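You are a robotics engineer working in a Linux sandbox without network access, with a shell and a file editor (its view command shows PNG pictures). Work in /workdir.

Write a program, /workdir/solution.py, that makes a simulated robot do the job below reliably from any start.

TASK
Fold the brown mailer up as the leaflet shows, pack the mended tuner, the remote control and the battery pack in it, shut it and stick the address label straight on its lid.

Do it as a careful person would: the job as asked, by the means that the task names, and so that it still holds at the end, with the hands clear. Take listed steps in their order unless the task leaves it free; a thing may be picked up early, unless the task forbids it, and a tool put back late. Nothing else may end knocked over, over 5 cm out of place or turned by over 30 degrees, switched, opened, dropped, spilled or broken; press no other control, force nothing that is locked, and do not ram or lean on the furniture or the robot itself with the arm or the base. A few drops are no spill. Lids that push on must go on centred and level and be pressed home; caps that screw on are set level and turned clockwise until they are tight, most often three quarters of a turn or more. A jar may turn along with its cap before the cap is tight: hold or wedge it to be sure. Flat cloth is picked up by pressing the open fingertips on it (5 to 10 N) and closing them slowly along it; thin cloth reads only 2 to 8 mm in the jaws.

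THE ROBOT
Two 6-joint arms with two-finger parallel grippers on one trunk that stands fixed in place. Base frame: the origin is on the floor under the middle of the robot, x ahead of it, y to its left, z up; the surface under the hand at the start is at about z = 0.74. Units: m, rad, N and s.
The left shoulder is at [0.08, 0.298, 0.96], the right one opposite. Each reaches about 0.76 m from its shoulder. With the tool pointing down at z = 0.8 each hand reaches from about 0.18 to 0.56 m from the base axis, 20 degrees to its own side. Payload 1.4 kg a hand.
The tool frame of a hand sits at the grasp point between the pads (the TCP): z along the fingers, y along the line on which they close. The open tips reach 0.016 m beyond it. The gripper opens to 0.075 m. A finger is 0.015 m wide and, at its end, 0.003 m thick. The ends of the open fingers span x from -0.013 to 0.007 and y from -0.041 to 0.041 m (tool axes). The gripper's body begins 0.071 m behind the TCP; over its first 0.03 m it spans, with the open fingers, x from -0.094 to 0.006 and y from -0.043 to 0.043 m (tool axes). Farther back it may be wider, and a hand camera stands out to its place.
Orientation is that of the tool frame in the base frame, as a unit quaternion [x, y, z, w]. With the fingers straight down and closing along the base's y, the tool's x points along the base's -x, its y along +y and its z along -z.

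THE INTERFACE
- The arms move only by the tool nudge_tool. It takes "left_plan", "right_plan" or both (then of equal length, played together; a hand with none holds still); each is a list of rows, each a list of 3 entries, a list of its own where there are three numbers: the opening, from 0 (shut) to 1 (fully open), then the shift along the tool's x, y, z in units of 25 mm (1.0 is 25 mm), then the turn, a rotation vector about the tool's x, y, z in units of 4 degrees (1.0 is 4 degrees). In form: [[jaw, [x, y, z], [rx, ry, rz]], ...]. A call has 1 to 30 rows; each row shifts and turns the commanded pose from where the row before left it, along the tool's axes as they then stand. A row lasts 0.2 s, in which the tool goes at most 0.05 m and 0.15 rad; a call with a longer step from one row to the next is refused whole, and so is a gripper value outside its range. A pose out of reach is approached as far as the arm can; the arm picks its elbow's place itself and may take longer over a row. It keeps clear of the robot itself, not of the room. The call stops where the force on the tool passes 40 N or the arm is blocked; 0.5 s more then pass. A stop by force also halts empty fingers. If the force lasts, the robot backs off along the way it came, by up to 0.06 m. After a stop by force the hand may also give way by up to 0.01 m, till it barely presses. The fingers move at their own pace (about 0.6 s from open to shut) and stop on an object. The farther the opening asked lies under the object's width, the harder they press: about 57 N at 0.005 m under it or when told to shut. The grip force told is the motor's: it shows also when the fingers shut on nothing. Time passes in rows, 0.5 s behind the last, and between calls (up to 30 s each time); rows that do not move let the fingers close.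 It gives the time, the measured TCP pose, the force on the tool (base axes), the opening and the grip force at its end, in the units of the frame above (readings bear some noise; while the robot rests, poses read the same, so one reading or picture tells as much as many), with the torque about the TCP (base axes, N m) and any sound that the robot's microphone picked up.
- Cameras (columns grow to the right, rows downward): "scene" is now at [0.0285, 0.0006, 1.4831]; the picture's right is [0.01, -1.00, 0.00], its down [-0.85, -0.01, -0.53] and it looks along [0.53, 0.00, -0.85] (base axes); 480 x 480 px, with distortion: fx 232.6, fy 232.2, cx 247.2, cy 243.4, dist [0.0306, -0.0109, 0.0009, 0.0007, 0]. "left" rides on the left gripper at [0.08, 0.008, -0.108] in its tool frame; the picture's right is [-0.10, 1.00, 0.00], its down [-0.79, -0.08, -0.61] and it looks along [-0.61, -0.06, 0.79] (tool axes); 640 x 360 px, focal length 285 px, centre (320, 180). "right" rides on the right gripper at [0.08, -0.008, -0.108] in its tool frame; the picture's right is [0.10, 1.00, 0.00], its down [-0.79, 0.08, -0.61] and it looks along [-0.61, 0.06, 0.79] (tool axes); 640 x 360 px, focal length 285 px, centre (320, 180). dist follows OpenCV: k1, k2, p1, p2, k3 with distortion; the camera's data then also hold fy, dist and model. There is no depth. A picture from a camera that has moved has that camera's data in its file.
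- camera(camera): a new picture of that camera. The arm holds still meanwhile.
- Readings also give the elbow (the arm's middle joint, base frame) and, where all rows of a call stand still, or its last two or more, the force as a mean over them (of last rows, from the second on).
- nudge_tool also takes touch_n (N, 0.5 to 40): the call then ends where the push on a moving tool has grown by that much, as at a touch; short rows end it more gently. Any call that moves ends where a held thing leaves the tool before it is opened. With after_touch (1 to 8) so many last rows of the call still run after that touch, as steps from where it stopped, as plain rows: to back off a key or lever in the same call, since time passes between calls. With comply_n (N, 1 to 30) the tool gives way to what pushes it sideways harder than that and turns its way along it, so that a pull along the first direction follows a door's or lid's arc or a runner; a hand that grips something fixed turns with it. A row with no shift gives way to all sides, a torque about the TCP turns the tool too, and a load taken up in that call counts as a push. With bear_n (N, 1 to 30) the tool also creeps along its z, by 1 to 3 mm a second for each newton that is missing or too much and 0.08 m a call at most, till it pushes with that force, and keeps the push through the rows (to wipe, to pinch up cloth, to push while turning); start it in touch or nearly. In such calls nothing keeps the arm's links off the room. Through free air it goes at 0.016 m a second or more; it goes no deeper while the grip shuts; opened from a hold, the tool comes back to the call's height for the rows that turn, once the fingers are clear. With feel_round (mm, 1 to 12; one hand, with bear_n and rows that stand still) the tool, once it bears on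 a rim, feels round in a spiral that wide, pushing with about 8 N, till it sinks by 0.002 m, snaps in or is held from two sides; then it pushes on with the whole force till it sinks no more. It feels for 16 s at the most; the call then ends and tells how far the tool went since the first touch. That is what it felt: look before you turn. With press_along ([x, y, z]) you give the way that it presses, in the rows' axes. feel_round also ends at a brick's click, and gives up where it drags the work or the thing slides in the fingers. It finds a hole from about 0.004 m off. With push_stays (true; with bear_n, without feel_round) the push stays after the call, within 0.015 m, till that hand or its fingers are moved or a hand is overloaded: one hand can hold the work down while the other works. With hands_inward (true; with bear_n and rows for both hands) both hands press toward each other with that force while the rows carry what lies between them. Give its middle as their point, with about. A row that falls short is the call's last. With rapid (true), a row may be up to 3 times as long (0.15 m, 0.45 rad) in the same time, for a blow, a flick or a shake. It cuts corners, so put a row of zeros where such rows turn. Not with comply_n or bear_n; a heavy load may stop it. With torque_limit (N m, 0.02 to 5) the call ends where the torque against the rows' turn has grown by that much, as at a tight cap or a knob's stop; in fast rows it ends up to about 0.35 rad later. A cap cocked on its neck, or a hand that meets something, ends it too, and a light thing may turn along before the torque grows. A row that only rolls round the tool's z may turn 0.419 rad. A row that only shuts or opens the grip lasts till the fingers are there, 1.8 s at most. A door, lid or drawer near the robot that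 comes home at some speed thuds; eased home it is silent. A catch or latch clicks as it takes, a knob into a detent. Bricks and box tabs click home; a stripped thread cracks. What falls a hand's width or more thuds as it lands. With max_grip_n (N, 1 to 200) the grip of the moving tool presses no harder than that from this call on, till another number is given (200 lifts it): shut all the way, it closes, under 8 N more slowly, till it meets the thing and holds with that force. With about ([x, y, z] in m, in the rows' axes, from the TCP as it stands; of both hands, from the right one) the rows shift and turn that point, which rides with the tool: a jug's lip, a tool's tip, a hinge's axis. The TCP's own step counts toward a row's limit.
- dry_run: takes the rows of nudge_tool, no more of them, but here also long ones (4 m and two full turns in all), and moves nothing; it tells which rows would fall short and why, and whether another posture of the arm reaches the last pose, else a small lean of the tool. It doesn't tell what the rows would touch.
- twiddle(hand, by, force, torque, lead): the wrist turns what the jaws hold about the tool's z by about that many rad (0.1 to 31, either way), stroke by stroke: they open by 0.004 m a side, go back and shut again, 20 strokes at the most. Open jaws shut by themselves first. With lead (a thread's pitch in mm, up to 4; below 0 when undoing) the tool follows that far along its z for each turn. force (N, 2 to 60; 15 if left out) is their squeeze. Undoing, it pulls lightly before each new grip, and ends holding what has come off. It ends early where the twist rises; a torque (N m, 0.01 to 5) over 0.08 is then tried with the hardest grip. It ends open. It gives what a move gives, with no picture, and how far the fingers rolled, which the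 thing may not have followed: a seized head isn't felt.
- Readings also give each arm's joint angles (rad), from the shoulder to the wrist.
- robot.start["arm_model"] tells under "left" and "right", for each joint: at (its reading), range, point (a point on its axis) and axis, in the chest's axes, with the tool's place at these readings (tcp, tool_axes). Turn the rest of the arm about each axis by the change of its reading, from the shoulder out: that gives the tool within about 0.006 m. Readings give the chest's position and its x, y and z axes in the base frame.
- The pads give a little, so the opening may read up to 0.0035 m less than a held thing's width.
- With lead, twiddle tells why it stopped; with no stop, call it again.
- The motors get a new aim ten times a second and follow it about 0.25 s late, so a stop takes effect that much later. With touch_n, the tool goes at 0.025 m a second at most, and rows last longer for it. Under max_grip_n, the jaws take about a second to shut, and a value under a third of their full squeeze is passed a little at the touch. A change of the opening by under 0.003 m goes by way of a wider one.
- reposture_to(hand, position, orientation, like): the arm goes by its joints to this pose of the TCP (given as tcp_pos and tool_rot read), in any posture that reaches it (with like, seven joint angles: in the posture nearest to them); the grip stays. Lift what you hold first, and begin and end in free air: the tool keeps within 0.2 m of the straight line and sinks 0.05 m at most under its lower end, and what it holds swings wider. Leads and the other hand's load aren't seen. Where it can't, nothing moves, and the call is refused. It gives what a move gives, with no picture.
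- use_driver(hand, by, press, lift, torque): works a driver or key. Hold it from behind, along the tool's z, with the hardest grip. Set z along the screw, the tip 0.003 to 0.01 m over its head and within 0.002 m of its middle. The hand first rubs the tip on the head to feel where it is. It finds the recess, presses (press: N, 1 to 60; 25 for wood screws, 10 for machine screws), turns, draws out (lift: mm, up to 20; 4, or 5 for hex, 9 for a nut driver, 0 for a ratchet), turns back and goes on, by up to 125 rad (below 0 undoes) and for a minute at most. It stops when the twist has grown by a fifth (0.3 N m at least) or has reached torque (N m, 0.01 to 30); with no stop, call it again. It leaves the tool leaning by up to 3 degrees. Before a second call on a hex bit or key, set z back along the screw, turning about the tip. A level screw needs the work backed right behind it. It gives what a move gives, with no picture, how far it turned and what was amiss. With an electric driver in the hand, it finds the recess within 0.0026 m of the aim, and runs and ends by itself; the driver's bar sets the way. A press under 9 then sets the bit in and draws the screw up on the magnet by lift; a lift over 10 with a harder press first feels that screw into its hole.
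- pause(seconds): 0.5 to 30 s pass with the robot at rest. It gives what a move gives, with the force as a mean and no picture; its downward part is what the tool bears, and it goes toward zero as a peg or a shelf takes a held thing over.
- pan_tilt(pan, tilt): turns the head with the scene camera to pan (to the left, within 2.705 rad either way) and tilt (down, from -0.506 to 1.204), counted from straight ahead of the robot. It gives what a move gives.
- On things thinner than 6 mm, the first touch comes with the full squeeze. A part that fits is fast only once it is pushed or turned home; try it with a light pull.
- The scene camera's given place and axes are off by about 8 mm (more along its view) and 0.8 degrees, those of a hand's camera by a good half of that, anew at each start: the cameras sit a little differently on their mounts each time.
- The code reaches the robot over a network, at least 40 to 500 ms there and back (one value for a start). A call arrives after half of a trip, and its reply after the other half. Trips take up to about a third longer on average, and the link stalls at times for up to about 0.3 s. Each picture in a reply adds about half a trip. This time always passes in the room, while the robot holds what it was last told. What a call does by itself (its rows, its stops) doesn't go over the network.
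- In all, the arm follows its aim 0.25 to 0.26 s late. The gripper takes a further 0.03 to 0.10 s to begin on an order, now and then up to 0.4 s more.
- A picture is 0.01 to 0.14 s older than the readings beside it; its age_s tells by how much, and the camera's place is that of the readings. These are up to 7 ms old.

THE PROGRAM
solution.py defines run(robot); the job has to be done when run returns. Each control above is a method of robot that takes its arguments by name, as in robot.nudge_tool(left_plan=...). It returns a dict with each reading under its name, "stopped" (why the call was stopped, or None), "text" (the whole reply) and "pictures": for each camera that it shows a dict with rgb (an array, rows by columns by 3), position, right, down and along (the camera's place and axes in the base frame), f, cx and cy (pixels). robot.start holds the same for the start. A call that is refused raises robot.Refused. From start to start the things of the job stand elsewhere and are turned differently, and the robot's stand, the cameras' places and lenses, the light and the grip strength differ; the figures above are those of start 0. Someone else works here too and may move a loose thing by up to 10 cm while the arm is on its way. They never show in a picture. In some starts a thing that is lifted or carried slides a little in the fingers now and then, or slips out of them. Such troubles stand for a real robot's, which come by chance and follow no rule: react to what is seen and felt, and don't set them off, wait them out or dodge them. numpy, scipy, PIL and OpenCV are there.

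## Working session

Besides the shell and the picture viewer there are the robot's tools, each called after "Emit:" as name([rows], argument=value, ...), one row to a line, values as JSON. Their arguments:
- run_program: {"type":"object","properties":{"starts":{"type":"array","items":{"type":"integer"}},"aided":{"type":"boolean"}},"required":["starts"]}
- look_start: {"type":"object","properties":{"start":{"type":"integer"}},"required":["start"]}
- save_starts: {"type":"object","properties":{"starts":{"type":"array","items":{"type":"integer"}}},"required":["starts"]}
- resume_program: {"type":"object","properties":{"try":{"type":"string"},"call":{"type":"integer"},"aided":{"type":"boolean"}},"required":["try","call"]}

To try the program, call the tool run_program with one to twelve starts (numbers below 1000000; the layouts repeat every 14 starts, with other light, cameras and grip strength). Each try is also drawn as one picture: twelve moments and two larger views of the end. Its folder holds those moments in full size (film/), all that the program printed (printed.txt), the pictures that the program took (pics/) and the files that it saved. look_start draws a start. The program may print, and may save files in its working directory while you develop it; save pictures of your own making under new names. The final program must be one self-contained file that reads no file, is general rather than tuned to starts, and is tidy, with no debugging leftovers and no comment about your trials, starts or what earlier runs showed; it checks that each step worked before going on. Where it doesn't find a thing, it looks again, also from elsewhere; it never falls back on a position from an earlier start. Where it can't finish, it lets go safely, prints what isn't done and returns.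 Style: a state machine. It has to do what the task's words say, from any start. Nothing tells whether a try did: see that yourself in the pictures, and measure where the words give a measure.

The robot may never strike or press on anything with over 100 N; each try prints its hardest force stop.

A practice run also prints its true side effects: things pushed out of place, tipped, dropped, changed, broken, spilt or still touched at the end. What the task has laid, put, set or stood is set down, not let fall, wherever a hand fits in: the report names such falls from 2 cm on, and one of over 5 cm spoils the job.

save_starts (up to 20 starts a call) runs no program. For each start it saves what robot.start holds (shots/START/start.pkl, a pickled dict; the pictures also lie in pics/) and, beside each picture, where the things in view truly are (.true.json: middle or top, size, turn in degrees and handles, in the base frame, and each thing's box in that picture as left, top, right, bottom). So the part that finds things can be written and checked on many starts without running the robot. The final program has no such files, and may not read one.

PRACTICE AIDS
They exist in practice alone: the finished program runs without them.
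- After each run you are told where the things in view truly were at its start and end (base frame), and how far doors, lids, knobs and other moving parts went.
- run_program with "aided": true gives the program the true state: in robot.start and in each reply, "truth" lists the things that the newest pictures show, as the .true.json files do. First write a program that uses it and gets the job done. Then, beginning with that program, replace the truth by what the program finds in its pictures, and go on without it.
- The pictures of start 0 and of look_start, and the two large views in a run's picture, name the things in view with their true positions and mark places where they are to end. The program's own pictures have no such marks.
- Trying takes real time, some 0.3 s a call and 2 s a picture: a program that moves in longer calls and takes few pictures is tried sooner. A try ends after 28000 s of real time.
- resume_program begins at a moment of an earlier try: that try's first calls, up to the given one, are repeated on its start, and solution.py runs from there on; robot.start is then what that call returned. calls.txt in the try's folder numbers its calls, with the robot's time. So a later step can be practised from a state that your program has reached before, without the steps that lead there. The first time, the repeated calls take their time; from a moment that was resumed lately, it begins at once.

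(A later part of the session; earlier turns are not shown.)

```bash
cd /workdir; cat src/e_job.py src/f_sides.py src/g_lid.py src/dev.py; cat build.sh last.sh
```

```text
# ---------------------------------------------------------------- the job

TABLE = 0.74


class Job(Body):
    def __init__(self, robot):
        super().__init__(robot)
        self.box = None

    def parked(self, arm):
        return Pose([0.27, arm.side * 0.42, 0.95], ori(arm.side * 10), JAW_MAX)

    def look(self, arm=None):
        name = arm.hand if arm else "scene"
        picture = self.robot.camera(camera=name)["pictures"][name]
        return HandView(picture, arm) if arm else View(picture)

    def viewpoint(self, arm, target, R, distance):
        """The pose in which the hand's camera looks at a point from a distance."""
        camera, along = vec(0.08, 0.008 * arm.side, -0.124), unit([-0.61, -0.06 * arm.side, 0.79])
        return Pose(target - R @ (camera + distance * along), R, JAW_MAX)

    def find_blank(self):
        self.take(self.robot.pan_tilt(pan=0.0, tilt=1.05))
        self.move({arm: self.parked(arm) for arm in self.arms.values()}, speed=0.2)
        self.box, score = match_creases(self.look(), Frame([0.35, 0, TABLE], 0), 0.2, np.arange(-50, 51, 2))

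    def measure_arms(self):
        """Each hand's camera looks at the blank from several sides, which tells where the fingers truly are."""
        views, tips = [], {}
        for arm in self.arms.values():
            own = []
            for u, v, heading, pitch, roll, distance in ((0.0, 0.0, -30, -15, -10, 0.26), (0.01, 0.03, -70, 5, 20, 0.22),
                                                         (0.03, 0.0, -40, -10, 70, 0.22), (0.0, -0.06, -40, 20, 0, 0.21),
                                                         (0.13, 0.0, -10, 0, -20, 0.24), (0.02, 0.08, -10, -10, -40, 0.21)):
                R = ori(arm.side * heading, pitch, arm.side * roll)
                pose = self.viewpoint(arm, self.box.out([u, arm.side * v, 0]), R, distance)
                pose.p[0] += max(0.0, 0.2 - (pose.p + R @ vec(0.09, 0, -0.124))[0], 0.21 - (pose.p - 0.2 * R[:, 2])[0])
                self.move({arm: pose}, speed=0.2, rest=2)
                view = self.look(arm)
                view.seen = find_creases(view, self.box, 0.02 if own else 0.045)
                own.append(view)
                self.box = fit_arms(own, self.box, {})
            tips[arm] = find_fingertips(own)
            self.box = fit_arms(own, self.box, tips)
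            for view in own:
                view.seen = find_creases(view, self.box, 0.01)
            views += own
            self.move({arm: arm.goal.but(by=0.08 * Z)}, {arm: self.parked(arm)}, speed=0.2)
        self.box = fit_arms(views, self.box, tips)
        self.views, self.tips = views, tips

    # -- poses and small skills

    def at(self, p, R, jaw=0.0, push=(0, 0, 0), finger=0):
        """A pose given in the mailer's axes; with finger 1 or -1, p is the place of that fingertip."""
        R = self.box.R @ R
        return Pose(self.box.out(p) - finger * jaw / 2 * R[:, 1], R, jaw, self.box.R @ vec(*push))

    def on(self, panel, folds, p, R, jaw=0.0, push=(0, 0, 0), finger=0):
        """A pose given on the flat blank, carried along with a panel."""
        turn, shift = placement(panel, folds)
        return self.at(turn @ vec(*p) + shift, turn @ R, jaw, turn @ vec(*push), finger)

    def hold_down(self, arm, pose, force):
        self.move({arm: pose.but(0.012 * Z)}, speed=0.15)
        self.move({arm: pose}, speed=0.025)
        self.move({arm: pose.but(push=-force * Z)})

    def let_up(self, arm, height=0.03):
        self.move({arm: arm.goal.but()}, {arm: arm.goal.but(height * Z)})

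    def pry(self, arm, hinge, outward, reach, length, R, angle):
        """Lifts the edge of a panel that lies on the table with the face of one finger, till its crease keeps a bend."""
        finger = np.sign(R[:, 1] @ outward)

        def edge(deg=0.0, along=0.0, down=0.0, beyond=0.0, above=0.0):
            ray, normal = cosd(deg) * outward + sind(deg) * Z, cosd(deg) * Z - sind(deg) * outward
            push = crease_moment(deg, length) / reach * normal - along * ray - down * Z
            return self.at(hinge + (reach + beyond) * ray + (above + 0.006 * abs(R[2, 0])) * Z, R, JAW_MAX, push, finger)

        def slipped():
            return (arm.goal.p - arm.now.p) @ self.box.R @ outward > 0.013

        self.move({arm: edge(beyond=0.005, above=0.03)}, speed=0.2)
        for most in (6, angle, angle, 6, angle, angle):
            self.move({arm: edge(beyond=0.005, above=0.008)})
            self.move({arm: edge(beyond=0.005)}, speed=0.02)
            self.move(*[{arm: edge(0, along, down)} for along, down in ((1, 0), (1, 7), (2, 0), (2, 7), (4, 5), (4.5, 0))], speed=0.04)
            show(self, 'in', arm.hand[0])
            for deg in np.linspace(0, most, 2 + most // 12)[1:]:
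                self.move({arm: edge(deg, 5.0)}, speed=0.03)
                show(self, f'arc{deg:.0f}', arm.hand[0])
                if slipped():
                    break
            else:
                deg = 0.5 * most
                self.move({arm: edge(deg, 3.0)}, {arm: edge(deg, beyond=0.004).but()}, speed=0.04)
                if most == angle:
                    return self.move({arm: edge(deg, beyond=0.012).but()}, {arm: edge(deg, beyond=0.012, above=0.04).but()})
            self.move({arm: edge(deg, beyond=0.01).but()})
            show(self, 'free', '')
        raise Failed("a panel's edge could not be lifted from the table")


def sideways(s, lean, pitch):
    """Fingers pitched forward and leaned so that they point in from the side s."""
    return rot(X, -s * lean) @ ori(0, pitch)


def astride(j, arm, down=0.0, lean=0.0, jaw=0.0, up=0.0):
    s = arm.side
    R = rot(X, -s * 1.15 * lean) @ ori(0, 38)
    return j.at(vec(0.014, s * 0.103, 0) + rot(X, -s * lean) @ vec(0, -s * 0.003, 0.012) - up * R[:, 2], R, jaw, (0, 0, -down))


def ear(j, A, t, ph, r=0.044, load=1.0, wall=90):
    s = A.side
    name = 'front' if t < 0 else 'back'
    Rp, sh = placement((name + ' ear', s), {name: wall, (name + ' ear', s): ph})
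    p = Rp @ vec(t * (0.1 if t < 0 else 0.09), s * (0.1005 + r), -0.005) + sh
    Rt = ori(-s * np.interp(ph, (90, 165), (80, 100)), 48) if t < 0 else sideways(s, np.interp(ph, (0, 90, 115, 150), (62, 68, 68, 50)), np.interp(ph, (30, 110, 150), (0, 30, 50)))
    return j.at(p, Rt, 0, load * crease_moment(max(ph, 0), 0.067) / r * Rp[:, 2])


def roll(j, s, al, be, a, b, push=(0, -2, -2), top=95):
    f = {('outer', s): al, ('top', s): min(be, top), ('inner', s): max(be - top, 0)}
    Lp = folded(('inner', s), f, (-0.01, s * (0.1833 + b), -0.0015))
    Tp = folded(('outer', s), f, (-0.01, s * (0.1766 - a), 0))
    d = Tp - Lp
    lean = np.degrees(np.arctan2(-d[2], s * d[1]))
    return j.at((Lp + Tp) / 2, sideways(s, lean, 22), np.linalg.norm(d), vec(*push) * (1, s, 1))


def single(j, s, al, lean, r):
    f = {('outer', s): al}
    return j.at(folded(('outer', s), f, (-0.01, s * (0.103 + r), -0.004)), sideways(s, lean, 22), 0, 0.14 / r * placement(('outer', s), f)[0][:, 2])


def by_wall(j, arm, down=0.0, lean=0.0, jaw=0.0, up=0.0, along=0.0):
    s = arm.side
    R = rot(X, -s * 1.1 * lean) @ ori(0, 38)
    return j.at(vec(0.01, s * 0.104, 0) + rot(X, -s * lean) @ vec(0, -s * 0.0045, 0.028) - up * R[:, 2], R, jaw, (0, -s * along, -down))


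def lead(j, s, al, be, b, lean, jaw, force=0.0, gap=0.0, top=95):
    f = {('outer', s): al, ('top', s): min(be, top), ('inner', s): max(be - top, 0)}
    R, t = placement(('inner', s), f)
    return j.at(R @ vec(-0.012, s * (0.1833 + b), -0.002 - gap) + t, sideways(s, lean, 24), jaw, force * R[:, 2], -s)


def wing(j, A, th, lid, ph, al, jaw=0.0, push=(0, 0, 0), out=0.0, a=0.192, w=0.042):
    s = A.side
    out -= 0.014
    P = j.on(('wing', s), {'back': th, 'lid': lid, ('wing', s): ph}, (a + out * sind(al), s * (0.092 + w + out * cosd(al)), 0.0015), ori(-s * (90 + al), 90, -s * 90), jaw)
    return P.but(push=j.box.R @ vec(*push))


def on_tuck(j, A, lid, ta, load=1.0, r=0.045):
    Rp, t = placement('tuck', {'back': 89, 'lid': lid, 'tuck': ta})
    R = rot(Y, np.interp(lid + ta, (35, 160), (5, -20))) @ ori(-A.side * 90, 50)
    return j.at(Rp @ vec(0.262 + r, A.side * 0.03, -0.003) + t, R, 0, load * crease_moment(max(ta, 0), 0.176) / r * Rp[:, 2])


def on_wing(j, A, lid, ph, load=1.0, down=0.0, w=0.04):
    s = A.side
    Rp, t = placement(('wing', s), {'back': 89, 'lid': lid, ('wing', s): ph})
    R = ori(-s * np.interp(ph, (45, 110), (92, 78)), 68)
    return j.at(Rp @ vec(0.222, s * (0.092 + w), -0.003) + t, R, 0, load * 0.125 / w * Rp[:, 2] - down * Z)


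def over_ridge(j, A, lid, ta, r, b, down=0.0, up=0.0):
    f = {'back': 89, 'lid': lid, 'tuck': ta}
    P, Q = folded('tuck', f, (0.262 + r, A.side * 0.025, -0.001)), folded('lid', f, (0.262 - b, A.side * 0.025, -0.003))
    d = Q - P
    return j.at((P + Q) / 2 + up * Z, rot(Y, -np.degrees(np.arctan2(d[2], d[0]))) @ ori(-A.side * 90, 35), np.linalg.norm(d), -down * Z)

# ---------------------------------------------------------------- development helpers
import pickle, time, io
_cks = open('cks.pkl', 'wb')
np.set_printoptions(precision=4, suppress=True, linewidth=220)
SHORT = {'front wall': 'F', 'back wall': 'B', 'lid': 'Lid', 'tuck flap': 'T', 'left front ear': 'lfe', 'right front ear': 'rfe', 'left back ear': 'lbe', 'right back ear': 'rbe',
         'left outer wall': 'lo', 'left wall top': 'lt', 'left inner wall': 'li', 'right outer wall': 'ro', 'right wall top': 'rt', 'right inner wall': 'ri', 'left lid wing': 'lw', 'right lid wing': 'rw'}
TR = {}
FRESH = set()
_log = open('log.txt', 'w')
_print = print
def print(*a):
    _print(*a, file=_log, flush=True)
def note(r):
    FRESH.clear()
    for t in r.get('truth') or []:
        TR[t['name']] = t; FRESH.add(t['name'])
    extra = [l for l in r['text'].split('\n') if not l.startswith(('t:', 'left_', 'right_', 'chest', 'head', 'left joints', 'right joints', 'taken', 'stops so far'))]
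    if extra: print('   !!', ' | '.join(extra)[:400])
_take = Body.take
def take(self, r):
    _take(self, r); note(r)
    for a in self.arms.values():
        if getattr(a, 'miss', 0) > 0.002: print('   !! miss', a.hand, round(a.miss, 4), a.q_goal); a.miss = 0
    b = io.BytesIO(); keep = self.__dict__.pop('views', None); _P(b).dump((self, dict(TR), self.robot.n))
    if keep is not None: self.views = keep
    pickle.dump((self.robot.n, b.getvalue()), _cks); _cks.flush()
    if HALT and r['stopped'] and ('limit' in r['text'] or 'blocked' in r['text']): show(self, 'HALT'); raise SystemExit
HALT = True
Body.take = take
def true_box():
    t = TR['brown mailer']
    return vec(*t['centre'][:2], 0.74), rot(Z, t['yaw'] + 90)
def show(b, tag='', who='lr'):
    t = TR['brown mailer']; o, R = b.box.o, b.box.R
    s = ' '.join(f"{v}={TR['brown mailer ' + k]['now']:.0f}" for k, v in SHORT.items() if 'brown mailer ' + k in FRESH and abs(TR['brown mailer ' + k]['now']) > 0.5)
    if 'brown mailer back wall' not in FRESH:
        for k in ('left back ear', 'right back ear', 'lid'):
            e = TR.get('brown mailer ' + k)
            if 'brown mailer ' + k in FRESH and abs(e['now']) < 8:
                c = (vec(*e['centre']) - t['centre']) @ rot(Z, t['yaw'] + 90); sb = f" B~{np.degrees(np.arctan2(c[2], c[0] - 0.064)):.0f}"
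        s += locals().get('sb', '')
    f = lambda v: '(' + ','.join(f'{x * 1000:.0f}' for x in v) + ')'
    print(f"#{b.robot.n} {b.reply['t']:.0f}s {tag}: box{f(t['centre'])} y{t['yaw'] + 90:.0f} t{t['tilt']} {s} |", ' '.join(f"{a.hand[0]}{f(R.T @ (a.now.p - o))}e{f(R.T @ (a.now.p - a.goal.p))}r{f(R.T @ np.degrees(logm(a.now.R @ a.goal.R.T)) / 1000)}F{f(R.T @ a.force / 1000)}" for a in b.arms.values() if a.hand[0] in who))
def cal_report(j):
    print('box', j.box.o, j.box.yaw, 'true', TR.get('brown mailer'))
    print([(len(v.seen[0]), round(float(np.median(abs(line_misses(v, j.box, v.seen)))), 1)) for v in j.views])
    for a in j.arms.values():
        v = next(v for v in j.views if v.arm is a)
        print(a.hand, np.degrees(a.offset).round(1), (a.errors[6:12] * 1000).round(1), (v.project(finger_corners(v.width), *v.mounted()) - j.tips[a]).ravel().round(1))
class Spy:
    def __init__(s, robot): s.r = robot; s.n = 0; s.start = robot.start; s.Refused = robot.Refused; note(robot.start)
    def __getattr__(s, k):
        def f(**kw):
            s.n += 1
            r = getattr(s.r, k)(**kw)
            if k == 'camera': note(r)
            return r
        return f
class _P(pickle.Pickler):
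    def persistent_id(s, o):
        if isinstance(o, Spy): return 'robot'
        if isinstance(o, type) and o.__module__ == Spy.__module__ and globals().get(o.__name__) is o: return o.__name__
def freeze(o, name):
    with open(name, 'wb') as f: _P(f).dump(o)
def thaw(name, robot=None):
    u = pickle.Unpickler.__new__(type('U', (pickle.Unpickler,), {'persistent_load': lambda s, k: robot if k == 'robot' else globals()[k]}))
    u.__init__(open(name, 'rb') if isinstance(name, str) else io.BytesIO(name)); return u.load()
def ck(j, name):
    freeze((j, dict(TR), j.robot.n), f'ck_{name}.pkl'); print(f'## checkpoint {name}: call {j.robot.n} t {j.reply["t"]}')
def stored(path, call):
    f = open(f'/workdir/runs/{path}/cks.pkl', 'rb'); got = None
    while f.peek(1):
        n, b = pickle.load(f)
        if n <= call: got = b
    return got
def resume(robot, path, call=None):
    spy = Spy(robot); fresh = dict(TR)
    j, tr, spy.n = thaw(stored(path, call) if call else '/workdir/runs/' + path + '.pkl', spy); TR.update(tr); TR.update(fresh)
    spy.n = call or spy.n; j.__dict__.pop('views', None)
    if hasattr(type(robot), 'adopt'): robot.adopt(j)
    return j
def retrack(j):
    if hasattr(type(j.robot.r),'adopt'): return
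    t=TR['brown mailer']
    if not hasattr(j,'bias'): j.bias=(j.box.o[:2]-t['centre'][:2],j.box.yaw-t['yaw'])
    j.box=Frame([*(j.bias[0]+t['centre'][:2]),TABLE],j.bias[1]+t['yaw'])
cat src/[a-z]_*.py src/dev.py src/$1.py > solution.py
#!/bin/bash
d=$(ls -d /workdir/runs/* | tail -1); n=$(basename $d | cut -d_ -f1)
for r in /workdir/runs/${n}_*; do echo "== $r"; cat $r/log.txt | sed -E "s/ (lfe|rfe|lbe|rbe|lo|lt|li|ro|rt|ri)=(8[89]|9[0-2])\\b//g" | cut -c1-240; done
```

```bash
cd /workdir; cat src/c_blank.py; cat clear.py mock.py lib.py
```

```text
# ---------------------------------------------------------------- the flat blank
# The mailer's own axes: u from the front wall to the lid, v to the left, origin under the middle of its floor.

CARD = 0.003
SLOT = 0.0045


def crease_list():
    """The creases, cuts and slots of the flat blank: two ends and the width of the dark band."""
    lines = [((u, -half), (u, half), 0.006) for u, half in ((-0.064, 0.096), (0.064, 0.096), (0.1377, 0.088), (0.262, 0.084))]
    for s in (1, -1):
        lines += [((-0.058, s * 0.103), (0.058, s * 0.103), 0.006), ((-0.056, s * 0.18), (0.056, s * 0.18), 0.012),
                  ((-0.126, s * 0.1002), (-0.072, s * 0.1002), 0.006), ((0.072, s * 0.1002), (0.126, s * 0.1002), 0.006),
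                  ((0.146, s * 0.092), (0.254, s * 0.092), 0.006)]
        for t in (1, -1):
            lines += [((t * 0.0662, s * 0.11), (t * 0.0662, s * 0.154), 0.002), ((t * 0.022, s * 0.0968), (t * 0.045, s * 0.0968), SLOT)]
    return lines


def crease_pieces(length):
    """The creases cut in short pieces: middles, directions, widths."""
    pieces = []
    for a, b, width in crease_list():
        a, b = vec(*a, CARD), vec(*b, CARD)
        n = max(1, round(np.linalg.norm(b - a) / length))
        pieces += [(a + (b - a) * (i + 0.5) / n, unit(b - a), width) for i in range(n)]
    return [np.array(column) for column in zip(*pieces)]


class Frame:
    def __init__(self, origin, yaw):
        self.o, self.yaw, self.R = np.array(origin, float), yaw, rot(Z, yaw)

    def out(self, points):
        return self.o + np.asarray(points, float) @ self.R.T

    def into(self, points):
        return (np.asarray(points, float) - self.o) @ self.R


def brownness(rgb):
    """Where a picture shows card or wood."""
    r, g, b = cv2.GaussianBlur(rgb, (0, 0), 1.0).astype(np.float32).transpose(2, 0, 1) + 1
    return (r > 1.25 * b) & (r > 1.02 * g) & (g > 1.1 * b) & (r > 55)


def log_grey(view):
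    """Log brightness; not a number where the picture is not brown."""
    grey = np.log(view.rgb.astype(np.float32) @ np.float32([0.35, 0.55, 0.1]) + 4)
    grey[~ndimage.binary_erosion(ndimage.binary_closing(brownness(view.rgb), iterations=3))] = np.nan
    return grey


def darkness_map(view, frame, us, vs, step):
    """Narrow dark bands, seen from above on a grid in a frame."""
    u, v = np.meshgrid(np.arange(*us, step), np.arange(*vs, step), indexing="ij")
    points = frame.out(np.stack([u, v, np.full_like(u, CARD)], -1))
    grey = view.warp(points, log_grey(view))
    known = np.isfinite(grey) & view.inside(view.project(points), 2)
    grey, weight = np.where(known, grey, 0).astype(np.float32), known.astype(np.float32)

    def blur(size):
        return cv2.GaussianBlur(grey, (0, 0), size / step) / (cv2.GaussianBlur(weight, (0, 0), size / step) + 1e-6)

    return np.clip(blur(0.006) - blur(0.002), -0.03, 0.03) * weight


def match_creases(view, near, reach, turns):
    """The blank's frame by a search within reach of near, and how well the creases match there."""
    step, us, vs = 0.002, vec(-0.13, 0.28), vec(-0.2, 0.2)
    shape = (len(np.arange(*us, step)), len(np.arange(*vs, step)))
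    drawn, card = np.zeros(shape, np.float32), np.zeros(shape, np.float32)

    def cell(p):
        return round((p[1] - vs[0]) / step), round((p[0] - us[0]) / step)

    for a, b, width in crease_list():
        cv2.line(drawn, cell(a), cell(b), 1.0, max(2, round(width / step) - 1))
    for a, b in (((-0.125, -0.14), (0.125, 0.14)), ((-0.055, -0.2), (0.055, 0.2)), ((0.1, -0.1), (0.28, 0.1))):
        cv2.rectangle(card, cell(a), cell(b), 1.0, -1)
    pattern = (cv2.GaussianBlur(drawn, (0, 0), 1.2) - cv2.GaussianBlur(drawn, (0, 0), 3.5)) * card
    best = (-1.0, near)
    for turn in turns:
        frame = Frame(near.o, near.yaw + turn)
        dark = darkness_map(view, frame, us + [-reach, reach], vs + [-reach, reach], step)
        energy = cv2.matchTemplate(dark * dark, card, cv2.TM_CCORR) + 2e-5 * card.sum()
        score = cv2.matchTemplate(dark, pattern, cv2.TM_CCORR) / np.sqrt(energy * (pattern ** 2).sum())
        i, j = np.unravel_index(score.argmax(), score.shape)
        if score[i, j] > best[0]:
            best = (score[i, j], Frame(frame.out([i * step - reach, j * step - reach, 0]), frame.yaw))
    return best[1], best[0]


def find_creases(view, frame, reach, length=0.02):
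    """Pieces of crease near where a frame puts them: their middles and directions, and the pixels where they are seen."""
    middles, ways, widths = crease_pieces(length)
    across = np.abs(np.cross(Z, ways))
    step = 0.0005
    offsets = np.arange(-reach - 0.024, reach + 0.0241, step)
    along = np.linspace(-0.45, 0.45, 15) * length
    points = frame.out(middles[:, None, None] + along[None, :, None, None] * ways[:, None, None]
                       + offsets[None, None, :, None] * across[:, None, None])
    flat = points.reshape(-1, len(offsets), 3)
    grey = np.where(view.inside(view.project(flat), 2), view.warp(flat, log_grey(view)), np.nan)
    dips = []
    for width, profile in zip(widths, grey.reshape(points.shape[:3]).mean(1)):
        gap = round((0.5 * width + 0.002) / step)
        smooth = ndimage.gaussian_filter1d(profile, 0.2 * width / step, truncate=2)
        before, after = np.roll(smooth, gap) - smooth, np.roll(smooth, -gap) - smooth
        dip = np.nan_to_num((before + after) / 2 - 0.25 * np.maximum(np.abs(before - after) - 0.1, 0), nan=-1)
        dips.append(dip / 0.06 * (dip < 0.25) if width > 0.005 else dip / 0.1)
    dips = np.array(dips)
    guess = np.zeros(len(dips))
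    if reach > 0.004:
        votes = np.clip(dips - 0.2, 0, np.where(widths > 0.005, 1, 2)[:, None])
        for axis in (0, 1):
            group = across[:, axis] > 0.5
            guess[group] = best_shear(votes[group], middles[group], offsets, reach)
    near = np.where(np.abs(offsets - guess[:, None]) <= min(reach, 0.004), dips, -1)
    rows, k = np.arange(len(near)), near.argmax(1).clip(1, len(offsets) - 2)
    good = (near[rows, k] > 0.4) & (np.minimum(near[rows, k - 1], near[rows, k + 1]) > 0) & (widths != SLOT)
    return middles[good], ways[good], view.project(frame.out(middles + offsets[k, None] * across))[good]


def best_shear(votes, middles, offsets, reach):
    """The offsets, linear over the blank, that collect the most votes."""
    step = offsets[1] - offsets[0]
    weight = votes.max(1) + 1e-6
    places = middles[:, :2] - np.average(middles[:, :2], 0, weight)
    slopes = np.linspace(-1, 1, 17) * min(0.08, 4 * reach)
    a, b, c = np.meshgrid(slopes, slopes, np.arange(-reach, reach, 2 * step), indexing="ij")
    trials = np.c_[a.ravel(), b.ravel()] @ places.T + c.reshape(-1, 1)
    index = np.rint((trials - offsets[0]) / step).astype(int).clip(0, len(offsets) - 1)
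    return trials[votes[np.arange(len(votes)), index].sum(1).argmax()]


def line_misses(view, frame, seen, p=None, R=None):
    """By how many pixels the seen pieces lie beside their lines."""
    middles, ways, pixels = seen
    a = view.project(frame.out(middles), p, R)
    d = view.project(frame.out(middles + 0.002 * ways), p, R) - a
    return (d[:, 0] * (pixels - a)[:, 1] - d[:, 1] * (pixels - a)[:, 0]) / (np.linalg.norm(d, axis=1) + 1e-9)


# ---------------------------------------------------------------- the arms' true geometry

class HandView(View):
    """A hand camera's picture, placed by the arm's corrected geometry."""

    def __init__(self, picture, arm):
        super().__init__(picture)
        p, R, _ = arm.fk(arm.q)
        self.arm, self.q, self.width = arm, arm.q - PLAY * arm.way, arm.width
        self.on_tool = R.T @ (self.p - p), R.T @ self.R
        self.place()

    def mounted(self):
        return self.on_tool[0] + self.arm.mount[:3], expm(self.arm.mount[3:]) @ self.on_tool[1]

    def place(self):
        p, R, _ = self.arm.true_fk(self.q)
        place, axes = self.mounted()
        self.p, self.R = p + R @ place, R @ axes


def finger_corners(width):
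    return np.array([[0.0065, s * (width / 2 + 0.0012), 0.0] for s in (1, -1)])


def find_fingertips(views):
    """Pixels of the two fingers' corners, from pictures with the same opening."""
    view = views[0]
    grey = np.percentile([v.rgb[..., 0] for v in views], 70, axis=0).astype(np.float32)
    found = []
    for x, y in view.project(finger_corners(view.width), *view.mounted()).astype(int):
        patch = cv2.resize(grey[y - 20:y + 20, x - 20:x + 20], None, fx=4, fy=4, interpolation=cv2.INTER_CUBIC)
        labels, _ = ndimage.label(patch < (np.percentile(patch, 2) + np.percentile(patch, 70)) / 2)
        rows, columns = np.nonzero(labels == np.bincount(labels[labels > 0]).argmax())
        top = rows < rows.min() + 6
        found.append((vec(columns[top].mean() + 0.5, rows.min()) / 4 - 0.5) + [x - 20, y - 20])
    return np.array(found)


def fit_arms(views, frame, tips):
    """Fits the arms' errors and the blank's frame to the creases and fingertips seen; gives the frame."""
    first = {view.arm: view for view in views}

    def apply(x):
        for arm, errors in zip(first, x[3:].reshape(len(first), -1)):
            if not np.array_equal(errors, arm.errors):
                arm.set_errors(errors.copy())
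                for view in views:
                    if view.arm is arm:
                        view.place()
        blank = Frame(frame.o + [x[0], x[1], 0], frame.yaw + np.degrees(x[2]))
        return blank, np.concatenate([line_misses(view, blank, view.seen) for view in views])

    def misses(x):
        out = [apply(x)[1] * weights, x[:3] / [0.03, 0.03, 0.05]]
        for arm, view in first.items():
            out.append((arm.errors - ERROR_GUESS) / ERROR_SPREAD)
            if arm in tips:
                out.append(2 * (view.project(finger_corners(view.width), *view.mounted()) - tips[arm]).ravel())
        return np.concatenate(out)

    x, weights = np.concatenate([np.zeros(3)] + [arm.errors for arm in first]), 0.4
    for scale in (20.0, 4.0, 2.0, 1.5, 1.5):
        x = newton_step(misses, x)
        blank, missed = apply(x)
        weights = 0.4 / np.sqrt(1 + (missed / scale) ** 4)
    for arm in first:
        arm.goal = Pose(*arm.true_fk(arm.q_goal)[:2], arm.goal.jaw)
    return blank
"""offline clearance tool"""
from lib import *
from scipy.spatial import cKDTree
def fill(poly,step):
    poly=np.array(poly,float);lo,hi=poly.min(0),poly.max(0)
    g=np.stack(np.meshgrid(np.arange(lo[0],hi[0]+1e-9,step),np.arange(lo[1],hi[1]+1e-9,step)),-1).reshape(-1,2)
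    c=(poly*1e4).astype(np.float32)
    g=g[[cv2.pointPolygonTest(c,(float(a*1e4),float(b*1e4)),False)>=0 for a,b in g]]
    e=[np.linspace(a,b,int(np.linalg.norm(b-a)/step*1.5)+2) for a,b in zip(poly,np.roll(poly,-1,0))]
    return np.vstack([g]+e)
def boxpts(lo,hi,step=0.006):
    ax=[np.linspace(a,b,max(2,int((b-a)/step)+1)) for a,b in zip(lo,hi)]
    g=np.stack(np.meshgrid(*ax),-1).reshape(-1,3)
    return g[(np.isclose(g,lo)|np.isclose(g,hi)).any(1)]
def cyl(a,b,r,step=0.007):
    a,b=np.array(a,float),np.array(b,float);w=unit(b-a);e=unit(np.cross(w,[0.3,0.5,0.81]));f=np.cross(w,e)
    t=np.linspace(0,2*np.pi,max(4,int(2*np.pi*r/step)),endpoint=False);ring=np.outer(np.cos(t),e)+np.outer(np.sin(t),f)
    return np.vstack([p+r*ring for p in np.linspace(a,b,int(np.linalg.norm(b-a)/step)+2)]+[p+k*r*ring for p in (a,b) for k in (0.33,0.66)])
_F=fill(np.array([(6,0),(-6,0),(-40,37),(-60,51),(-94,62),(-94,75),(6,75)])/1000,0.003)
def handparts(jaw):
    o={}
    for s,n in ((1,'f+'),(-1,'f-')):
        o[n]=np.vstack([np.c_[_F[:,0],s*(jaw/2+k*(0.003+0.27*_F[:,1])),-_F[:,1]] for k in (0,0.5,1)])
    o['plate']=boxpts((-0.094,-0.043,-0.1),(0.006,0.043,-0.075))
    o['motor']=cyl((-0.044,0,-0.1),(-0.044,0,-0.215),0.029)
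    o['cam']=np.vstack([boxpts((0.07,-0.02,-0.15),(0.102,0.02,-0.118)),cyl((-0.015,0,-0.138),(0.07,0,-0.138),0.004)])
    return o
def armparts(arm,q,jaw):
    p,R,J=arm.true_fk(q);o={k:p+v@R.T for k,v in handparts(jaw).items()}
    Rr,t=np.eye(3),np.zeros(3);pts=[];qq=q+arm.offset
    for i in range(6):
        pt=Rr@arm.points[i]+t;pts.append(pt);Rr=Rr@expm(arm.axes[i]*(qq[i]-arm.q0[i]));t=pt-Rr@arm.points[i]
    w=p+R@vec(-0.044,0,-0.185);a4=J[3:,3];p4=pts[3]+a4*(a4@(w-pts[3]));p3=pts[2]+a4*(a4@(w-pts[2]));d=unit(p4-w)
    o['wrist']=np.vstack([cyl(w+0.03*d,p4,0.03),cyl(p4-0.035*a4,p4+0.035*a4,0.033)]);o['fore']=cyl(p4,p3,0.03,0.012);o['knob']=cyl(w-0.04*J[3:,4],w-0.1*J[3:,4],0.034)
    return o
_P={k:np.c_[f,np.full(len(f),CARD/2)] for k,v in PANELS.items() for f in [fill(v[3][:,:2],0.003)]}
def boxparts(B,folds): return {(k if isinstance(k,str) else k[0]+'+-'[k[1]<0]):B.out(folded(k,folds,v)) for k,v in _P.items()}
def near(A,Bp,limit):
    out=[]
    for kb,b in Bp.items():
        T=cKDTree(b)
        for ka,a in A.items():
            d=T.query(a,distance_upper_bound=limit)[0].min()
            if d<limit: out.append((round(d*1000),ka,kb))
    return sorted(out)
def report(tag,B,folds,key,limit=0.012,skip=()):
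    parts={};s=tag;W=[]
    for arm,pose in key.items():
        q,miss=arm.solve(pose.p,pose.R)
        if miss>0.002:
            for q0 in ([0,.55,1.5,.9,1.57,0],[0,.8,1.7,-.5,1.57,0]):
                q2,m2=arm.solve(pose.p,pose.R,np.array(q0,float))
                if m2<miss-0.001:q,miss=q2,m2;s+=' JUMP'
        arm.q_goal=q;A=parts[arm]=armparts(arm,q,pose.jaw)
        s+=f' | {arm.hand[0]} q{np.degrees(q).round().astype(int)}'+(f' MISS{miss*1000:.0f}' if miss>0.002 else '')
        s+=''.join(f' {a}/{b}:{d}' for d,a,b in near(A,boxparts(B,folds),limit) if not(a[0]=='f' and a!='fore' and b in skip))
        for k,v in A.items():
            z=v[:,2].min()-TABLE
            if z<(0.025 if k not in('f+','f-') else -0.001): s+=f' {k}/table:{z*1000:.0f}'
        w=pose.p+pose.R@vec(-0.044,0,-0.185);c=pose.p+pose.R@vec(0.085,0,-0.135);W.append((w,c))
        if w[0]<0.26: s+=f' wrist@{w[0]*1000:.0f},{w[2]*1000:.0f}'
        if c[0]<0.21: s+=f' cam@{c[0]*1000:.0f},{c[2]*1000:.0f}'
    if len(parts)==2:
        n=near(*parts.values(),0.03);N=np.linalg.norm
        if N(W[0][0]-W[1][0])<0.19: s+=f' ww{N(W[0][0]-W[1][0])*1000:.0f}'
        cw=min(N(W[0][0]-W[1][1]),N(W[0][1]-W[1][0]))
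        if cw<0.13: s+=f' cw{cw*1000:.0f}'
        if n:s+=f' || hands {n[0]}'
    print(s)
def nominal():
    st=pickle.load(open('/workdir/shots/12/start.pkl','rb'));return Arm(st,'left'),Arm(st,'right')
def on(B,panel,folds,p,R,jaw=0.003):
    Rp,t=placement(panel,folds);return Pose(B.out(Rp@vec(*p)+t),B.R@Rp@R,jaw)

def obstacles(n):
    T=shot(n)[1];O={}
    for k in ('mended tuner','remote control','battery pack'):
        if k in T: t=T[k];O[k.split()[0]]=(Frame(t['centre'],t['yaw']),vec(*t['size'])/2)
    t=T['address label'];F=Frame([*t['centre'][:2],0.7775],t['yaw']+90)
    O['feeder']=(Frame(F.out([0.021,0,0]),F.yaw),vec(0.071,0.06,0.0375))
    O['table']=(Frame([0.7,0,0.64],0),vec(0.58,1,0.1))
    return O
def room(parts,O,limit=0.015):
    out=[]
    for kb,(F,h) in O.items():
        for ka,p in parts.items():
            if kb=='table' and ka in('f+','f-'): continue
            d=np.abs(F.into(p))-h;d=(np.linalg.norm(np.maximum(d,0),axis=1)+np.minimum(d.max(1),0)).min()
            if d<limit: out.append((round(d*1000),ka,kb))
    return sorted(out)
"""Kinematic stand-in for the robot: catches crashes and reach problems offline."""
import sys, pickle, json, runpy, os, numpy as np
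from scipy.spatial.transform import Rotation as Rot
sys.path.insert(0,'/workdir/src')
import kin
class Mock:
    class Refused(Exception): pass
    def __init__(s,n):
        s.start=pickle.load(open(f'/workdir/shots/{n}/start.pkl','rb'))
        T={}
        for c in ['scene','left','right']:
            for t in json.load(open(f'/workdir/shots/{n}/pics/000_{c}.true.json'))['things']: T[t['name']]=t
        s.truth=list(T.values()); s.start['truth']=s.truth
        s.K={h:kin.Kin(s.start,h) for h in('left','right')}
        s.q={h:k.q0.copy() for h,k in s.K.items()}; s.qc={h:k.q0.copy() for h,k in s.K.items()}
        s.c={h:k.fk(k.q0) for h,k in s.K.items()}; s.w={h:0.075 for h in s.K}; s.t=0; s.calls=0
    def adopt(s,j):
        s.j=j;s.truth=[]
        for h,a in j.arms.items():
            s.q[h]=a.q.copy();s.qc[h]=a.q.copy();s.c[h]=(a.sent.p.copy(),a.sent.R.copy())
    def rep(s):
        r={'stopped':None,'text':'t: 0','t':s.t,'truth':s.truth,'pictures':{}}
        for h in s.K:
            r[h+'_joint angles']=list(np.insert(s.q[h],2,0)); r[h+'_gripper_width']=s.w[h]; r[h+'_ft_force']=[0,0,0]; r[h+'_torque']=[0,0,0]; r[h+'_gripper_force']=0
            p,R=s.K[h].fk(s.q[h]); r[h+'_tcp_pos']=list(p); r[h+'_tool_rot']=list(Rot.from_matrix(R).as_quat())
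        return r
    def nudge_tool(s,**kw):
        s.calls+=1
        n=max(len(kw.get(h+'_plan',[])) for h in s.K);assert n<=30;worst={}
        for i in range(n):
            for h in s.K:
                if not kw.get(h+'_plan'): continue
                j,d,w=kw[h+'_plan'][i]
                d=np.array(d)*0.025;w=np.radians(np.array(w)*4)
                assert np.linalg.norm(d)<=0.05 and np.linalg.norm(w)<=0.15 and 0<=j<=1
                p,R=s.c[h]; s.c[h]=(p+R@d,R@Rot.from_rotvec(w).as_matrix()); s.w[h]=j*0.075
                s.qc[h],e=s.K[h].ik(*s.c[h],s.qc[h],8)
                f=np.array([0.005,0.0165+0.016*np.sin(s.qc[h][1]),0.0175,0.015,0.0125,0.0125])
                s.q[h]=np.clip(s.q[h],s.qc[h]-f,s.qc[h]+f)
            for k,v in s.margins(kw,i==n-1).items(): worst[k]=min(v,worst.get(k,1))
        w=' '.join(f'{k}:{v*1000:.0f}' for k,v in worst.items() if v<0.02)
        if w: s.say('   !! margin',w)
        s.t+=0.2*n+0.9
        for h in s.K: s.q[h]=s.j.arms[h].q_goal.copy()
        return s.rep()
    def margins(s,kw,last):
        S={};o={};D=lambda a,b:np.linalg.norm(a[:,None]-b,axis=2).min()
        slab=lambda v:np.hypot(np.maximum(v[:,0]-0.15,0),np.maximum(np.maximum(v[:,2]-0.89,0.81-v[:,2]),0)).min()
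        def sk(h,q):
            p,R,pts,_=s.K[h].fk(q,True)
            return (np.vstack([np.linspace(pts[i],pts[i+1],12) for i in (2,3,4)]),np.linspace(pts[5],p,8),(p+R@[0.085,0,-0.119])[None])
        for h in s.K:
            S[h]=sk(h,s.qc[h]);o[h[0]+'body']=min(slab(S[h][0])-0.068,slab(S[h][2])-0.03)
        P=[(S['left'],S['right'])]+[(S[h],sk(k,s.j.arms[k].q_goal)) for h,k in (('left','right'),('right','left')) if kw.get(h+'_plan') and (last or not kw.get(k+'_plan'))]
        o['arms']=min(D(a[0],b[0]) for a,b in P)-0.1;o['hand-arm']=min(min(D(a[0],b[1]),D(a[1],b[0])) for a,b in P)-0.09;o['cam-arm']=min(min(D(a[0],b[2]),D(a[2],b[0])) for a,b in P)-0.06
        return o
    def pause(s,seconds): s.t+=seconds; return s.rep()
    def reposture_to(s,**k): return s.rep()
    def pan_tilt(s,**k): return s.rep()
    def camera(s,camera): return {'stopped':None,'text':'taken','truth':s.truth,'pictures':{camera:s.start['pictures'][camera]}}
if __name__=='__main__':
    np.seterr(all="ignore")
    os.makedirs('/tmp/mock',exist_ok=True); os.chdir('/tmp/mock')
    m=Mock(int(sys.argv[1])); g={'__name__':'sol'}; exec(compile(open('/workdir/solution.py').read(),'/workdir/solution.py','exec'),g)
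    def measure(j):
        t=g['TR']['brown mailer'];j.box=g['Frame']([*t['centre'][:2],.74],t['yaw']+90)
    g['Job'].measure_arms=measure; g['cal_report']=lambda j:0
    m.say=g['print'];init=g['Body'].__init__
    def hook(j,r): m.j=j;init(j,r)
    g['Body'].__init__=hook
    sys.path.insert(0,'/workdir');import clear
    OBS=clear.obstacles(int(sys.argv[1]))
    mv=g['Body'].move;aims=g['Arm'].aims;rec={}
    def aims2(a,poses,lead):
        q=a.q_goal
        for p in poses: q=a.solve(p.p,p.R,q)[0];rec.setdefault(a,[]).append((q,p.jaw))
        return aims(a,poses,lead)
    def move(j,*k,**o):
        rec.clear();r=mv(j,*k,**o);n=max(len(v) for v in rec.values());worst=(99,)
        for i in sorted(set(list(range(0,n,2))+[n-1])):
            st=[rec[a][i] if a in rec else (a.q_goal,a.goal.jaw) for a in j.arms.values()]
            if np.linalg.norm(np.subtract(*[a.fk(q)[0] for a,(q,w) in zip(j.arms.values(),st)]))>0.4: continue
            c=clear.near(*[{k:v[::2] for k,v in clear.armparts(a,q,w).items()} for a,(q,w) in zip(j.arms.values(),st)],0.025)
            if c: worst=min(worst,c[0]+(f'{i+1}/{n}',))
        if worst[0]<99: m.say('   !! hands',*worst)
        worst=(99,)
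        for a,v in rec.items():
            for i in sorted(set(list(range(0,n,3))+[n-1])):
                c=clear.room({k:p[::2] for k,p in clear.armparts(a,*v[i]).items()},OBS)
                if c: worst=min(worst,c[0]+(a.hand[0],f'{i+1}/{n}',))
        if worst[0]<99: m.say('   !! room',*worst)
        return r
    g['Body'].move=move;g['Arm'].aims=aims2
    if 'resume(robot' in open('/workdir/solution.py').read().split('def run(')[-1]: m.start['truth']=[]
    g['run'](m)
    print('time',round(m.t),'calls',m.calls); out=[]
    for l in open('log.txt'):
        if '!!' in l: out.append(l.strip()[3:60].replace('margin ',''))
        elif out: print(l.split(':')[0].strip()[:30],'<-','; '.join(out));out=[]
    if out: print('end <-','; '.join(out))
"""offline access to the program's code: from lib import *"""
import os,sys
os.makedirs('/tmp/lib',exist_ok=True); _d=os.getcwd(); os.chdir('/tmp/lib')
import glob as _g
_src=''.join(open(f).read() for f in sorted(_g.glob('/workdir/src/[a-z]_*.py'))+['/workdir/src/dev.py'])
exec(compile(_src,'src','exec')); os.chdir(_d); print=_print
def save(img,name='/workdir/v/a.png'):
    if os.path.exists(name): os.remove(name)
    cv2.imwrite(name,np.ascontiguousarray(img[...,::-1]) if img.ndim==3 else img)
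def grid(ims,cols):
    h=max(i.shape[0] for i in ims);w=max(i.shape[1] for i in ims);rows=-(-len(ims)//cols)
    o=np.zeros((rows*h,cols*w,3),np.uint8)
    for k,i in enumerate(ims):
        if i.ndim==2:i=np.dstack([i]*3)
        o[k//cols*h:k//cols*h+i.shape[0],k%cols*w:k%cols*w+i.shape[1]]=i
    return o
import json
def shot(n):
    st=pickle.load(open(f'/workdir/shots/{n}/start.pkl','rb'));T={}
    for c in ['scene','left','right']:
        for t in json.load(open(f'/workdir/shots/{n}/pics/000_{c}.true.json'))['things']: T[t['name']]=t
    t=T['brown mailer'];return st,T,Frame([*t['centre'][:2],0.74],t['yaw']+90)
def topview(v,B,us,vs,step,z=0.0):
    u,w=np.meshgrid(np.arange(us[1],us[0],-step),np.arange(vs[1],vs[0],-step),indexing='ij')
    return v.warp(B.out(np.stack([u,w,np.full_like(u,z)],-1))).copy()
```

```bash
cd /workdir; for n in 38 39 40; do echo "## $n"; cat src/exp$n.py; done; ls runs/063_start12; ls runs/063_start12/pics | tail -5; ls runs/063_start12/film
```

```text
## 38
def run(robot):
    j=resume(robot,'058_start12',215)
    L,R=j.left,j.right;retrack(j)
    def W(A,lid,ph,al,jaw=0,down=0,out=0): return wing(j,A,89,lid,ph,al,jaw,(0,0,-down),out,a=0.208)
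    j.move({R:W(R,0,0,30,0.05,out=0.07)},speed=0.2);j.move({R:W(R,0,0,30,0.05)},speed=0.08)
    j.move({R:W(R,0,0,30)},rest=4,max_grip_n=60);show(j,f'pinch {R.width}')
    j.move({R:W(R,0,0,30,down=4)},{R:W(R,18,0,30,down=5)},{R:W(R,36,0,30,down=4)},speed=0.05);show(j,'lid');retrack(j)
    j.move({L:on_tuck(j,L,35,-15,0).but(0.12*Y)},{L:on_tuck(j,L,35,-15,0)},speed=0.2)
    j.move(*[{L:on_tuck(j,L,35,ta)} for ta in (0,30,60,90,125)],speed=0.05);j.look();show(j,'tuck')
    j.move(*[{L:on_tuck(j,L,35,ta,l)} for ta,l in ((90,0.4),(50,0))],{L:on_tuck(j,L,35,45,0).but(0.12*Y)});retrack(j)
    j.move({R:W(R,15,0,25,down=3),L:W(L,15,0,25,0.05,out=0.07)});j.move({L:W(L,15,0,25,0.05)},speed=0.08)
    j.move({L:W(L,15,0,25)},rest=4,max_grip_n=60);show(j,f'pinch {L.width}')
    j.move(*[{A:W(A,10,ph,al,down=2) for A in (L,R)} for ph,al in ((25,20),(50,15),(75,15))],speed=0.05);j.look();show(j,'twisted')
    j.move({A:W(A,14,38,18) for A in (L,R)},speed=0.08);j.move({A:W(A,14,38,18,0.04) for A in (L,R)},rest=4,max_grip_n=200)
    j.move({A:W(A,14,38,18,0.04,out=0.06) for A in (L,R)},{A:on_wing(j,A,14,20,0,w=0.085) for A in (L,R)},{A:on_wing(j,A,14,15,0,w=0.04) for A in (L,R)});j.look();retrack(j);show(j,'off')
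    j.move(*[{A:on_wing(j,A,14,ph,l,d) for A in (L,R)} for ph,l,d in ((40,0,0),(60,0.5,0.5),(85,1,0.5),(110,1,0.5))],speed=0.04);j.look();show(j,'110');retrack(j)
    for lid in (30,42,56):
        j.move({A:on_wing(j,A,lid,110,1,1.7) for A in (L,R)},speed=0.04);show(j,f'lid{lid}')
    j.move({A:on_wing(j,A,56,88,0,1) for A in (L,R)},{A:on_wing(j,A,56,88,0).but(A.side*0.04*Y) for A in (L,R)},speed=0.06);j.look();show(j,'free')
## 39
def run(robot):
    j=resume(robot,'058_start12',215)
    L,R=j.left,j.right;retrack(j)
    def W(A,lid,ph,al=45,jaw=0,down=0,out=0,inward=0): return wing(j,A,89,lid,ph,al,jaw,(0,-A.side*inward,-down),out,a=0.216,w=0.044)
    j.move({A:W(A,0,0,40,0.05,out=0.06) for A in (L,R)},speed=0.2);j.move({A:W(A,0,0,45,0.05) for A in (L,R)},speed=0.08)
    j.move({A:W(A,0,0) for A in (L,R)},rest=4,max_grip_n=60);show(j,f'pinch {L.width} {R.width}')
    j.move({A:W(A,0,45) for A in (L,R)},speed=0.06)
    j.box=Frame([0.485,0,TABLE],0);j.move({A:W(A,0,45) for A in (L,R)},speed=0.06);j.look();show(j,'moved');retrack(j)
    j.move(*[{L:W(L,5,ph,down=2),R:W(R,5,30,down=2)} for ph in (70,95,125)],speed=0.06);show(j,'twisted')
    j.move(*[{L:W(L,5,ph)} for ph in (95,62)],speed=0.08);j.move({L:W(L,5,62,jaw=0.03)},rest=4,max_grip_n=200)
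    j.move({L:W(L,5,62,jaw=0.03,out=0.055)},{L:on_wing(j,L,5,30,0,w=0.09)},{L:on_wing(j,L,5,30,0)});retrack(j);show(j,'off')
    j.move(*[{R:W(R,10,ph,down=2)} for ph in (65,98)],speed=0.06);j.look();retrack(j);show(j,'R98')
    j.move({L:on_wing(j,L,10,62,0)},{L:on_wing(j,L,15,110,0.75),R:W(R,15,98,down=2,inward=2)},speed=0.04);j.look();show(j,'110');retrack(j)
    for lid,al in ((30,47),(39,49),(48,51)):
        j.move({L:on_wing(j,L,lid,110,0.75,0.7),R:W(R,lid,97,al,down=3,inward=2)},speed=0.04);show(j,f'lid{lid}')
    def top(lid,load=1,up=0): return j.at(folded('lid',{'back':89,'lid':lid},(0.235,0.02,-0.004))+up*Z,ori(-70,35),0,(0,0,-3*load))
    j.move({L:on_wing(j,L,48,88,0),R:W(R,48,92,51,down=3)},{L:on_wing(j,L,48,88,0).but(0.04*Y)},{L:top(48,0,0.035).but(0.11*Y)},{L:top(48,0,0.025)},speed=0.1);j.look();show(j,'over');retrack(j)
    j.move({L:top(48,0)},{L:top(50,0.7)},speed=0.03)
    j.move({R:R.goal.but(jaw=0.025)},rest=4);show(j,'open')
    j.move({R:W(R,48,88,51,0.025,out=0.048)},{R:W(R,48,80,51,0.025,out=0.05).but(-0.07*Y+0.02*Z)},speed=0.06);show(j,'away')
    j.move({L:top(70)},{L:top(88)},speed=0.04);show(j,'closed')
    j.move({L:top(70,0)},{L:top(55,0,0.02)},speed=0.04);j.look();show(j,'free')
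## 40
def shift(j,H,to):
    up=0.08*Z-0.01*j.box.R[:,0]
    j.move({H:j.at((-0.02,H.side*0.2,0.13),ori(0,38),0.04)},{H:by_wall(j,H,jaw=0.04).but(up)},speed=0.2);j.move({H:by_wall(j,H,jaw=0.04)},speed=0.08)
    j.move({H:by_wall(j,H)},rest=3,max_grip_n=200);show(j,f'held {H.width}')
    j.box=to;j.move({H:by_wall(j,H).but(0.002*Z)},speed=0.06);j.move({H:by_wall(j,H,jaw=0.035)},rest=3)
    j.move({H:by_wall(j,H,jaw=0.035).but(0.08*Z-0.01*j.box.R[:,0])},speed=0.1);j.move({H:j.at((-0.04,H.side*0.22,0.13),ori(0,38),0.04)},{H:j.parked(H)},speed=0.2);j.look();show(j,'moved');retrack(j)
def run(robot):
    j=resume(robot,'062_start12',234)
    L,R=j.left,j.right;retrack(j)
    hub=Pose((0.28,0.32,0.88),ori(-10,5),0.075);via=j.at((-0.06,0.21,0.13),ori(-60,5),0.075);j.move({L:via},{L:hub},speed=0.2)
    for name,turn,width,pitch,pp,u,v,lean in (('mended tuner',0,0.054,20,20,0.024,0.03,-12),('battery pack',90,0.054,35,23,0.024,-0.048,-12)):
        t=TR[name];yaw=wrap(t['yaw']+turn,180)
        grip=Pose([*t['centre'][:2],TABLE+0.004+0.006*sind(pitch)],ori(yaw,pitch),min(JAW_MAX,width+0.03))
        j.move({L:grip.but(0.07*Z)},speed=0.2);j.look(L);j.move({L:grip.but(0.015*Z)},speed=0.08);j.move({L:grip},speed=0.025)
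        j.move({L:grip.but(jaw=0)},rest=3,max_grip_n=200);show(j,f'grip {L.width}','l')
        put=j.at((u,v,CARD+0.003+0.006*sind(pitch)+width/2*abs(sind(lean))),rot(Y,lean)@ori(-90,pp));up=0.11*Z-0.5*u*j.box.R[:,0]
        j.move({L:grip.but(0.05*Z,jaw=0)},{L:hub.but(jaw=0)},{L:via.but(jaw=0)},{L:put.but(up)},speed=0.15);show(j,f'over {L.width}','l')
        j.move({L:put.but(0.1*up)},speed=0.08);j.move({L:put},speed=0.025);show(j,f'down {L.width}','l')
        j.move({L:put.but(jaw=width+0.005)},rest=3);j.move({L:put.but(up,jaw=width+0.005)},speed=0.1);j.look(L);show(j,'up','l')
        print(name,j.box.into(TR[name]['centre']),TR[name]['yaw']-j.box.yaw);retrack(j)
        j.move({L:via},{L:hub},speed=0.2)
    j.move({L:j.parked(L)},speed=0.2);j.look();retrack(j)
    shift(j,R,Frame([0.45,0,TABLE],0))
calls.txt
cks.pkl
film
film.png
log.txt
pics
printed.txt
solution.py
324_left.png
327_scene.json
327_scene.png
335_scene.json
335_scene.png
00_476s.png
01_505s.png
02_505s.png
03_533s.png
04_533s.png
05_561s.png
06_561s.png
07_569s.png
08_569s.png
09_585s.png
10_585s.png
11_586s.png
```

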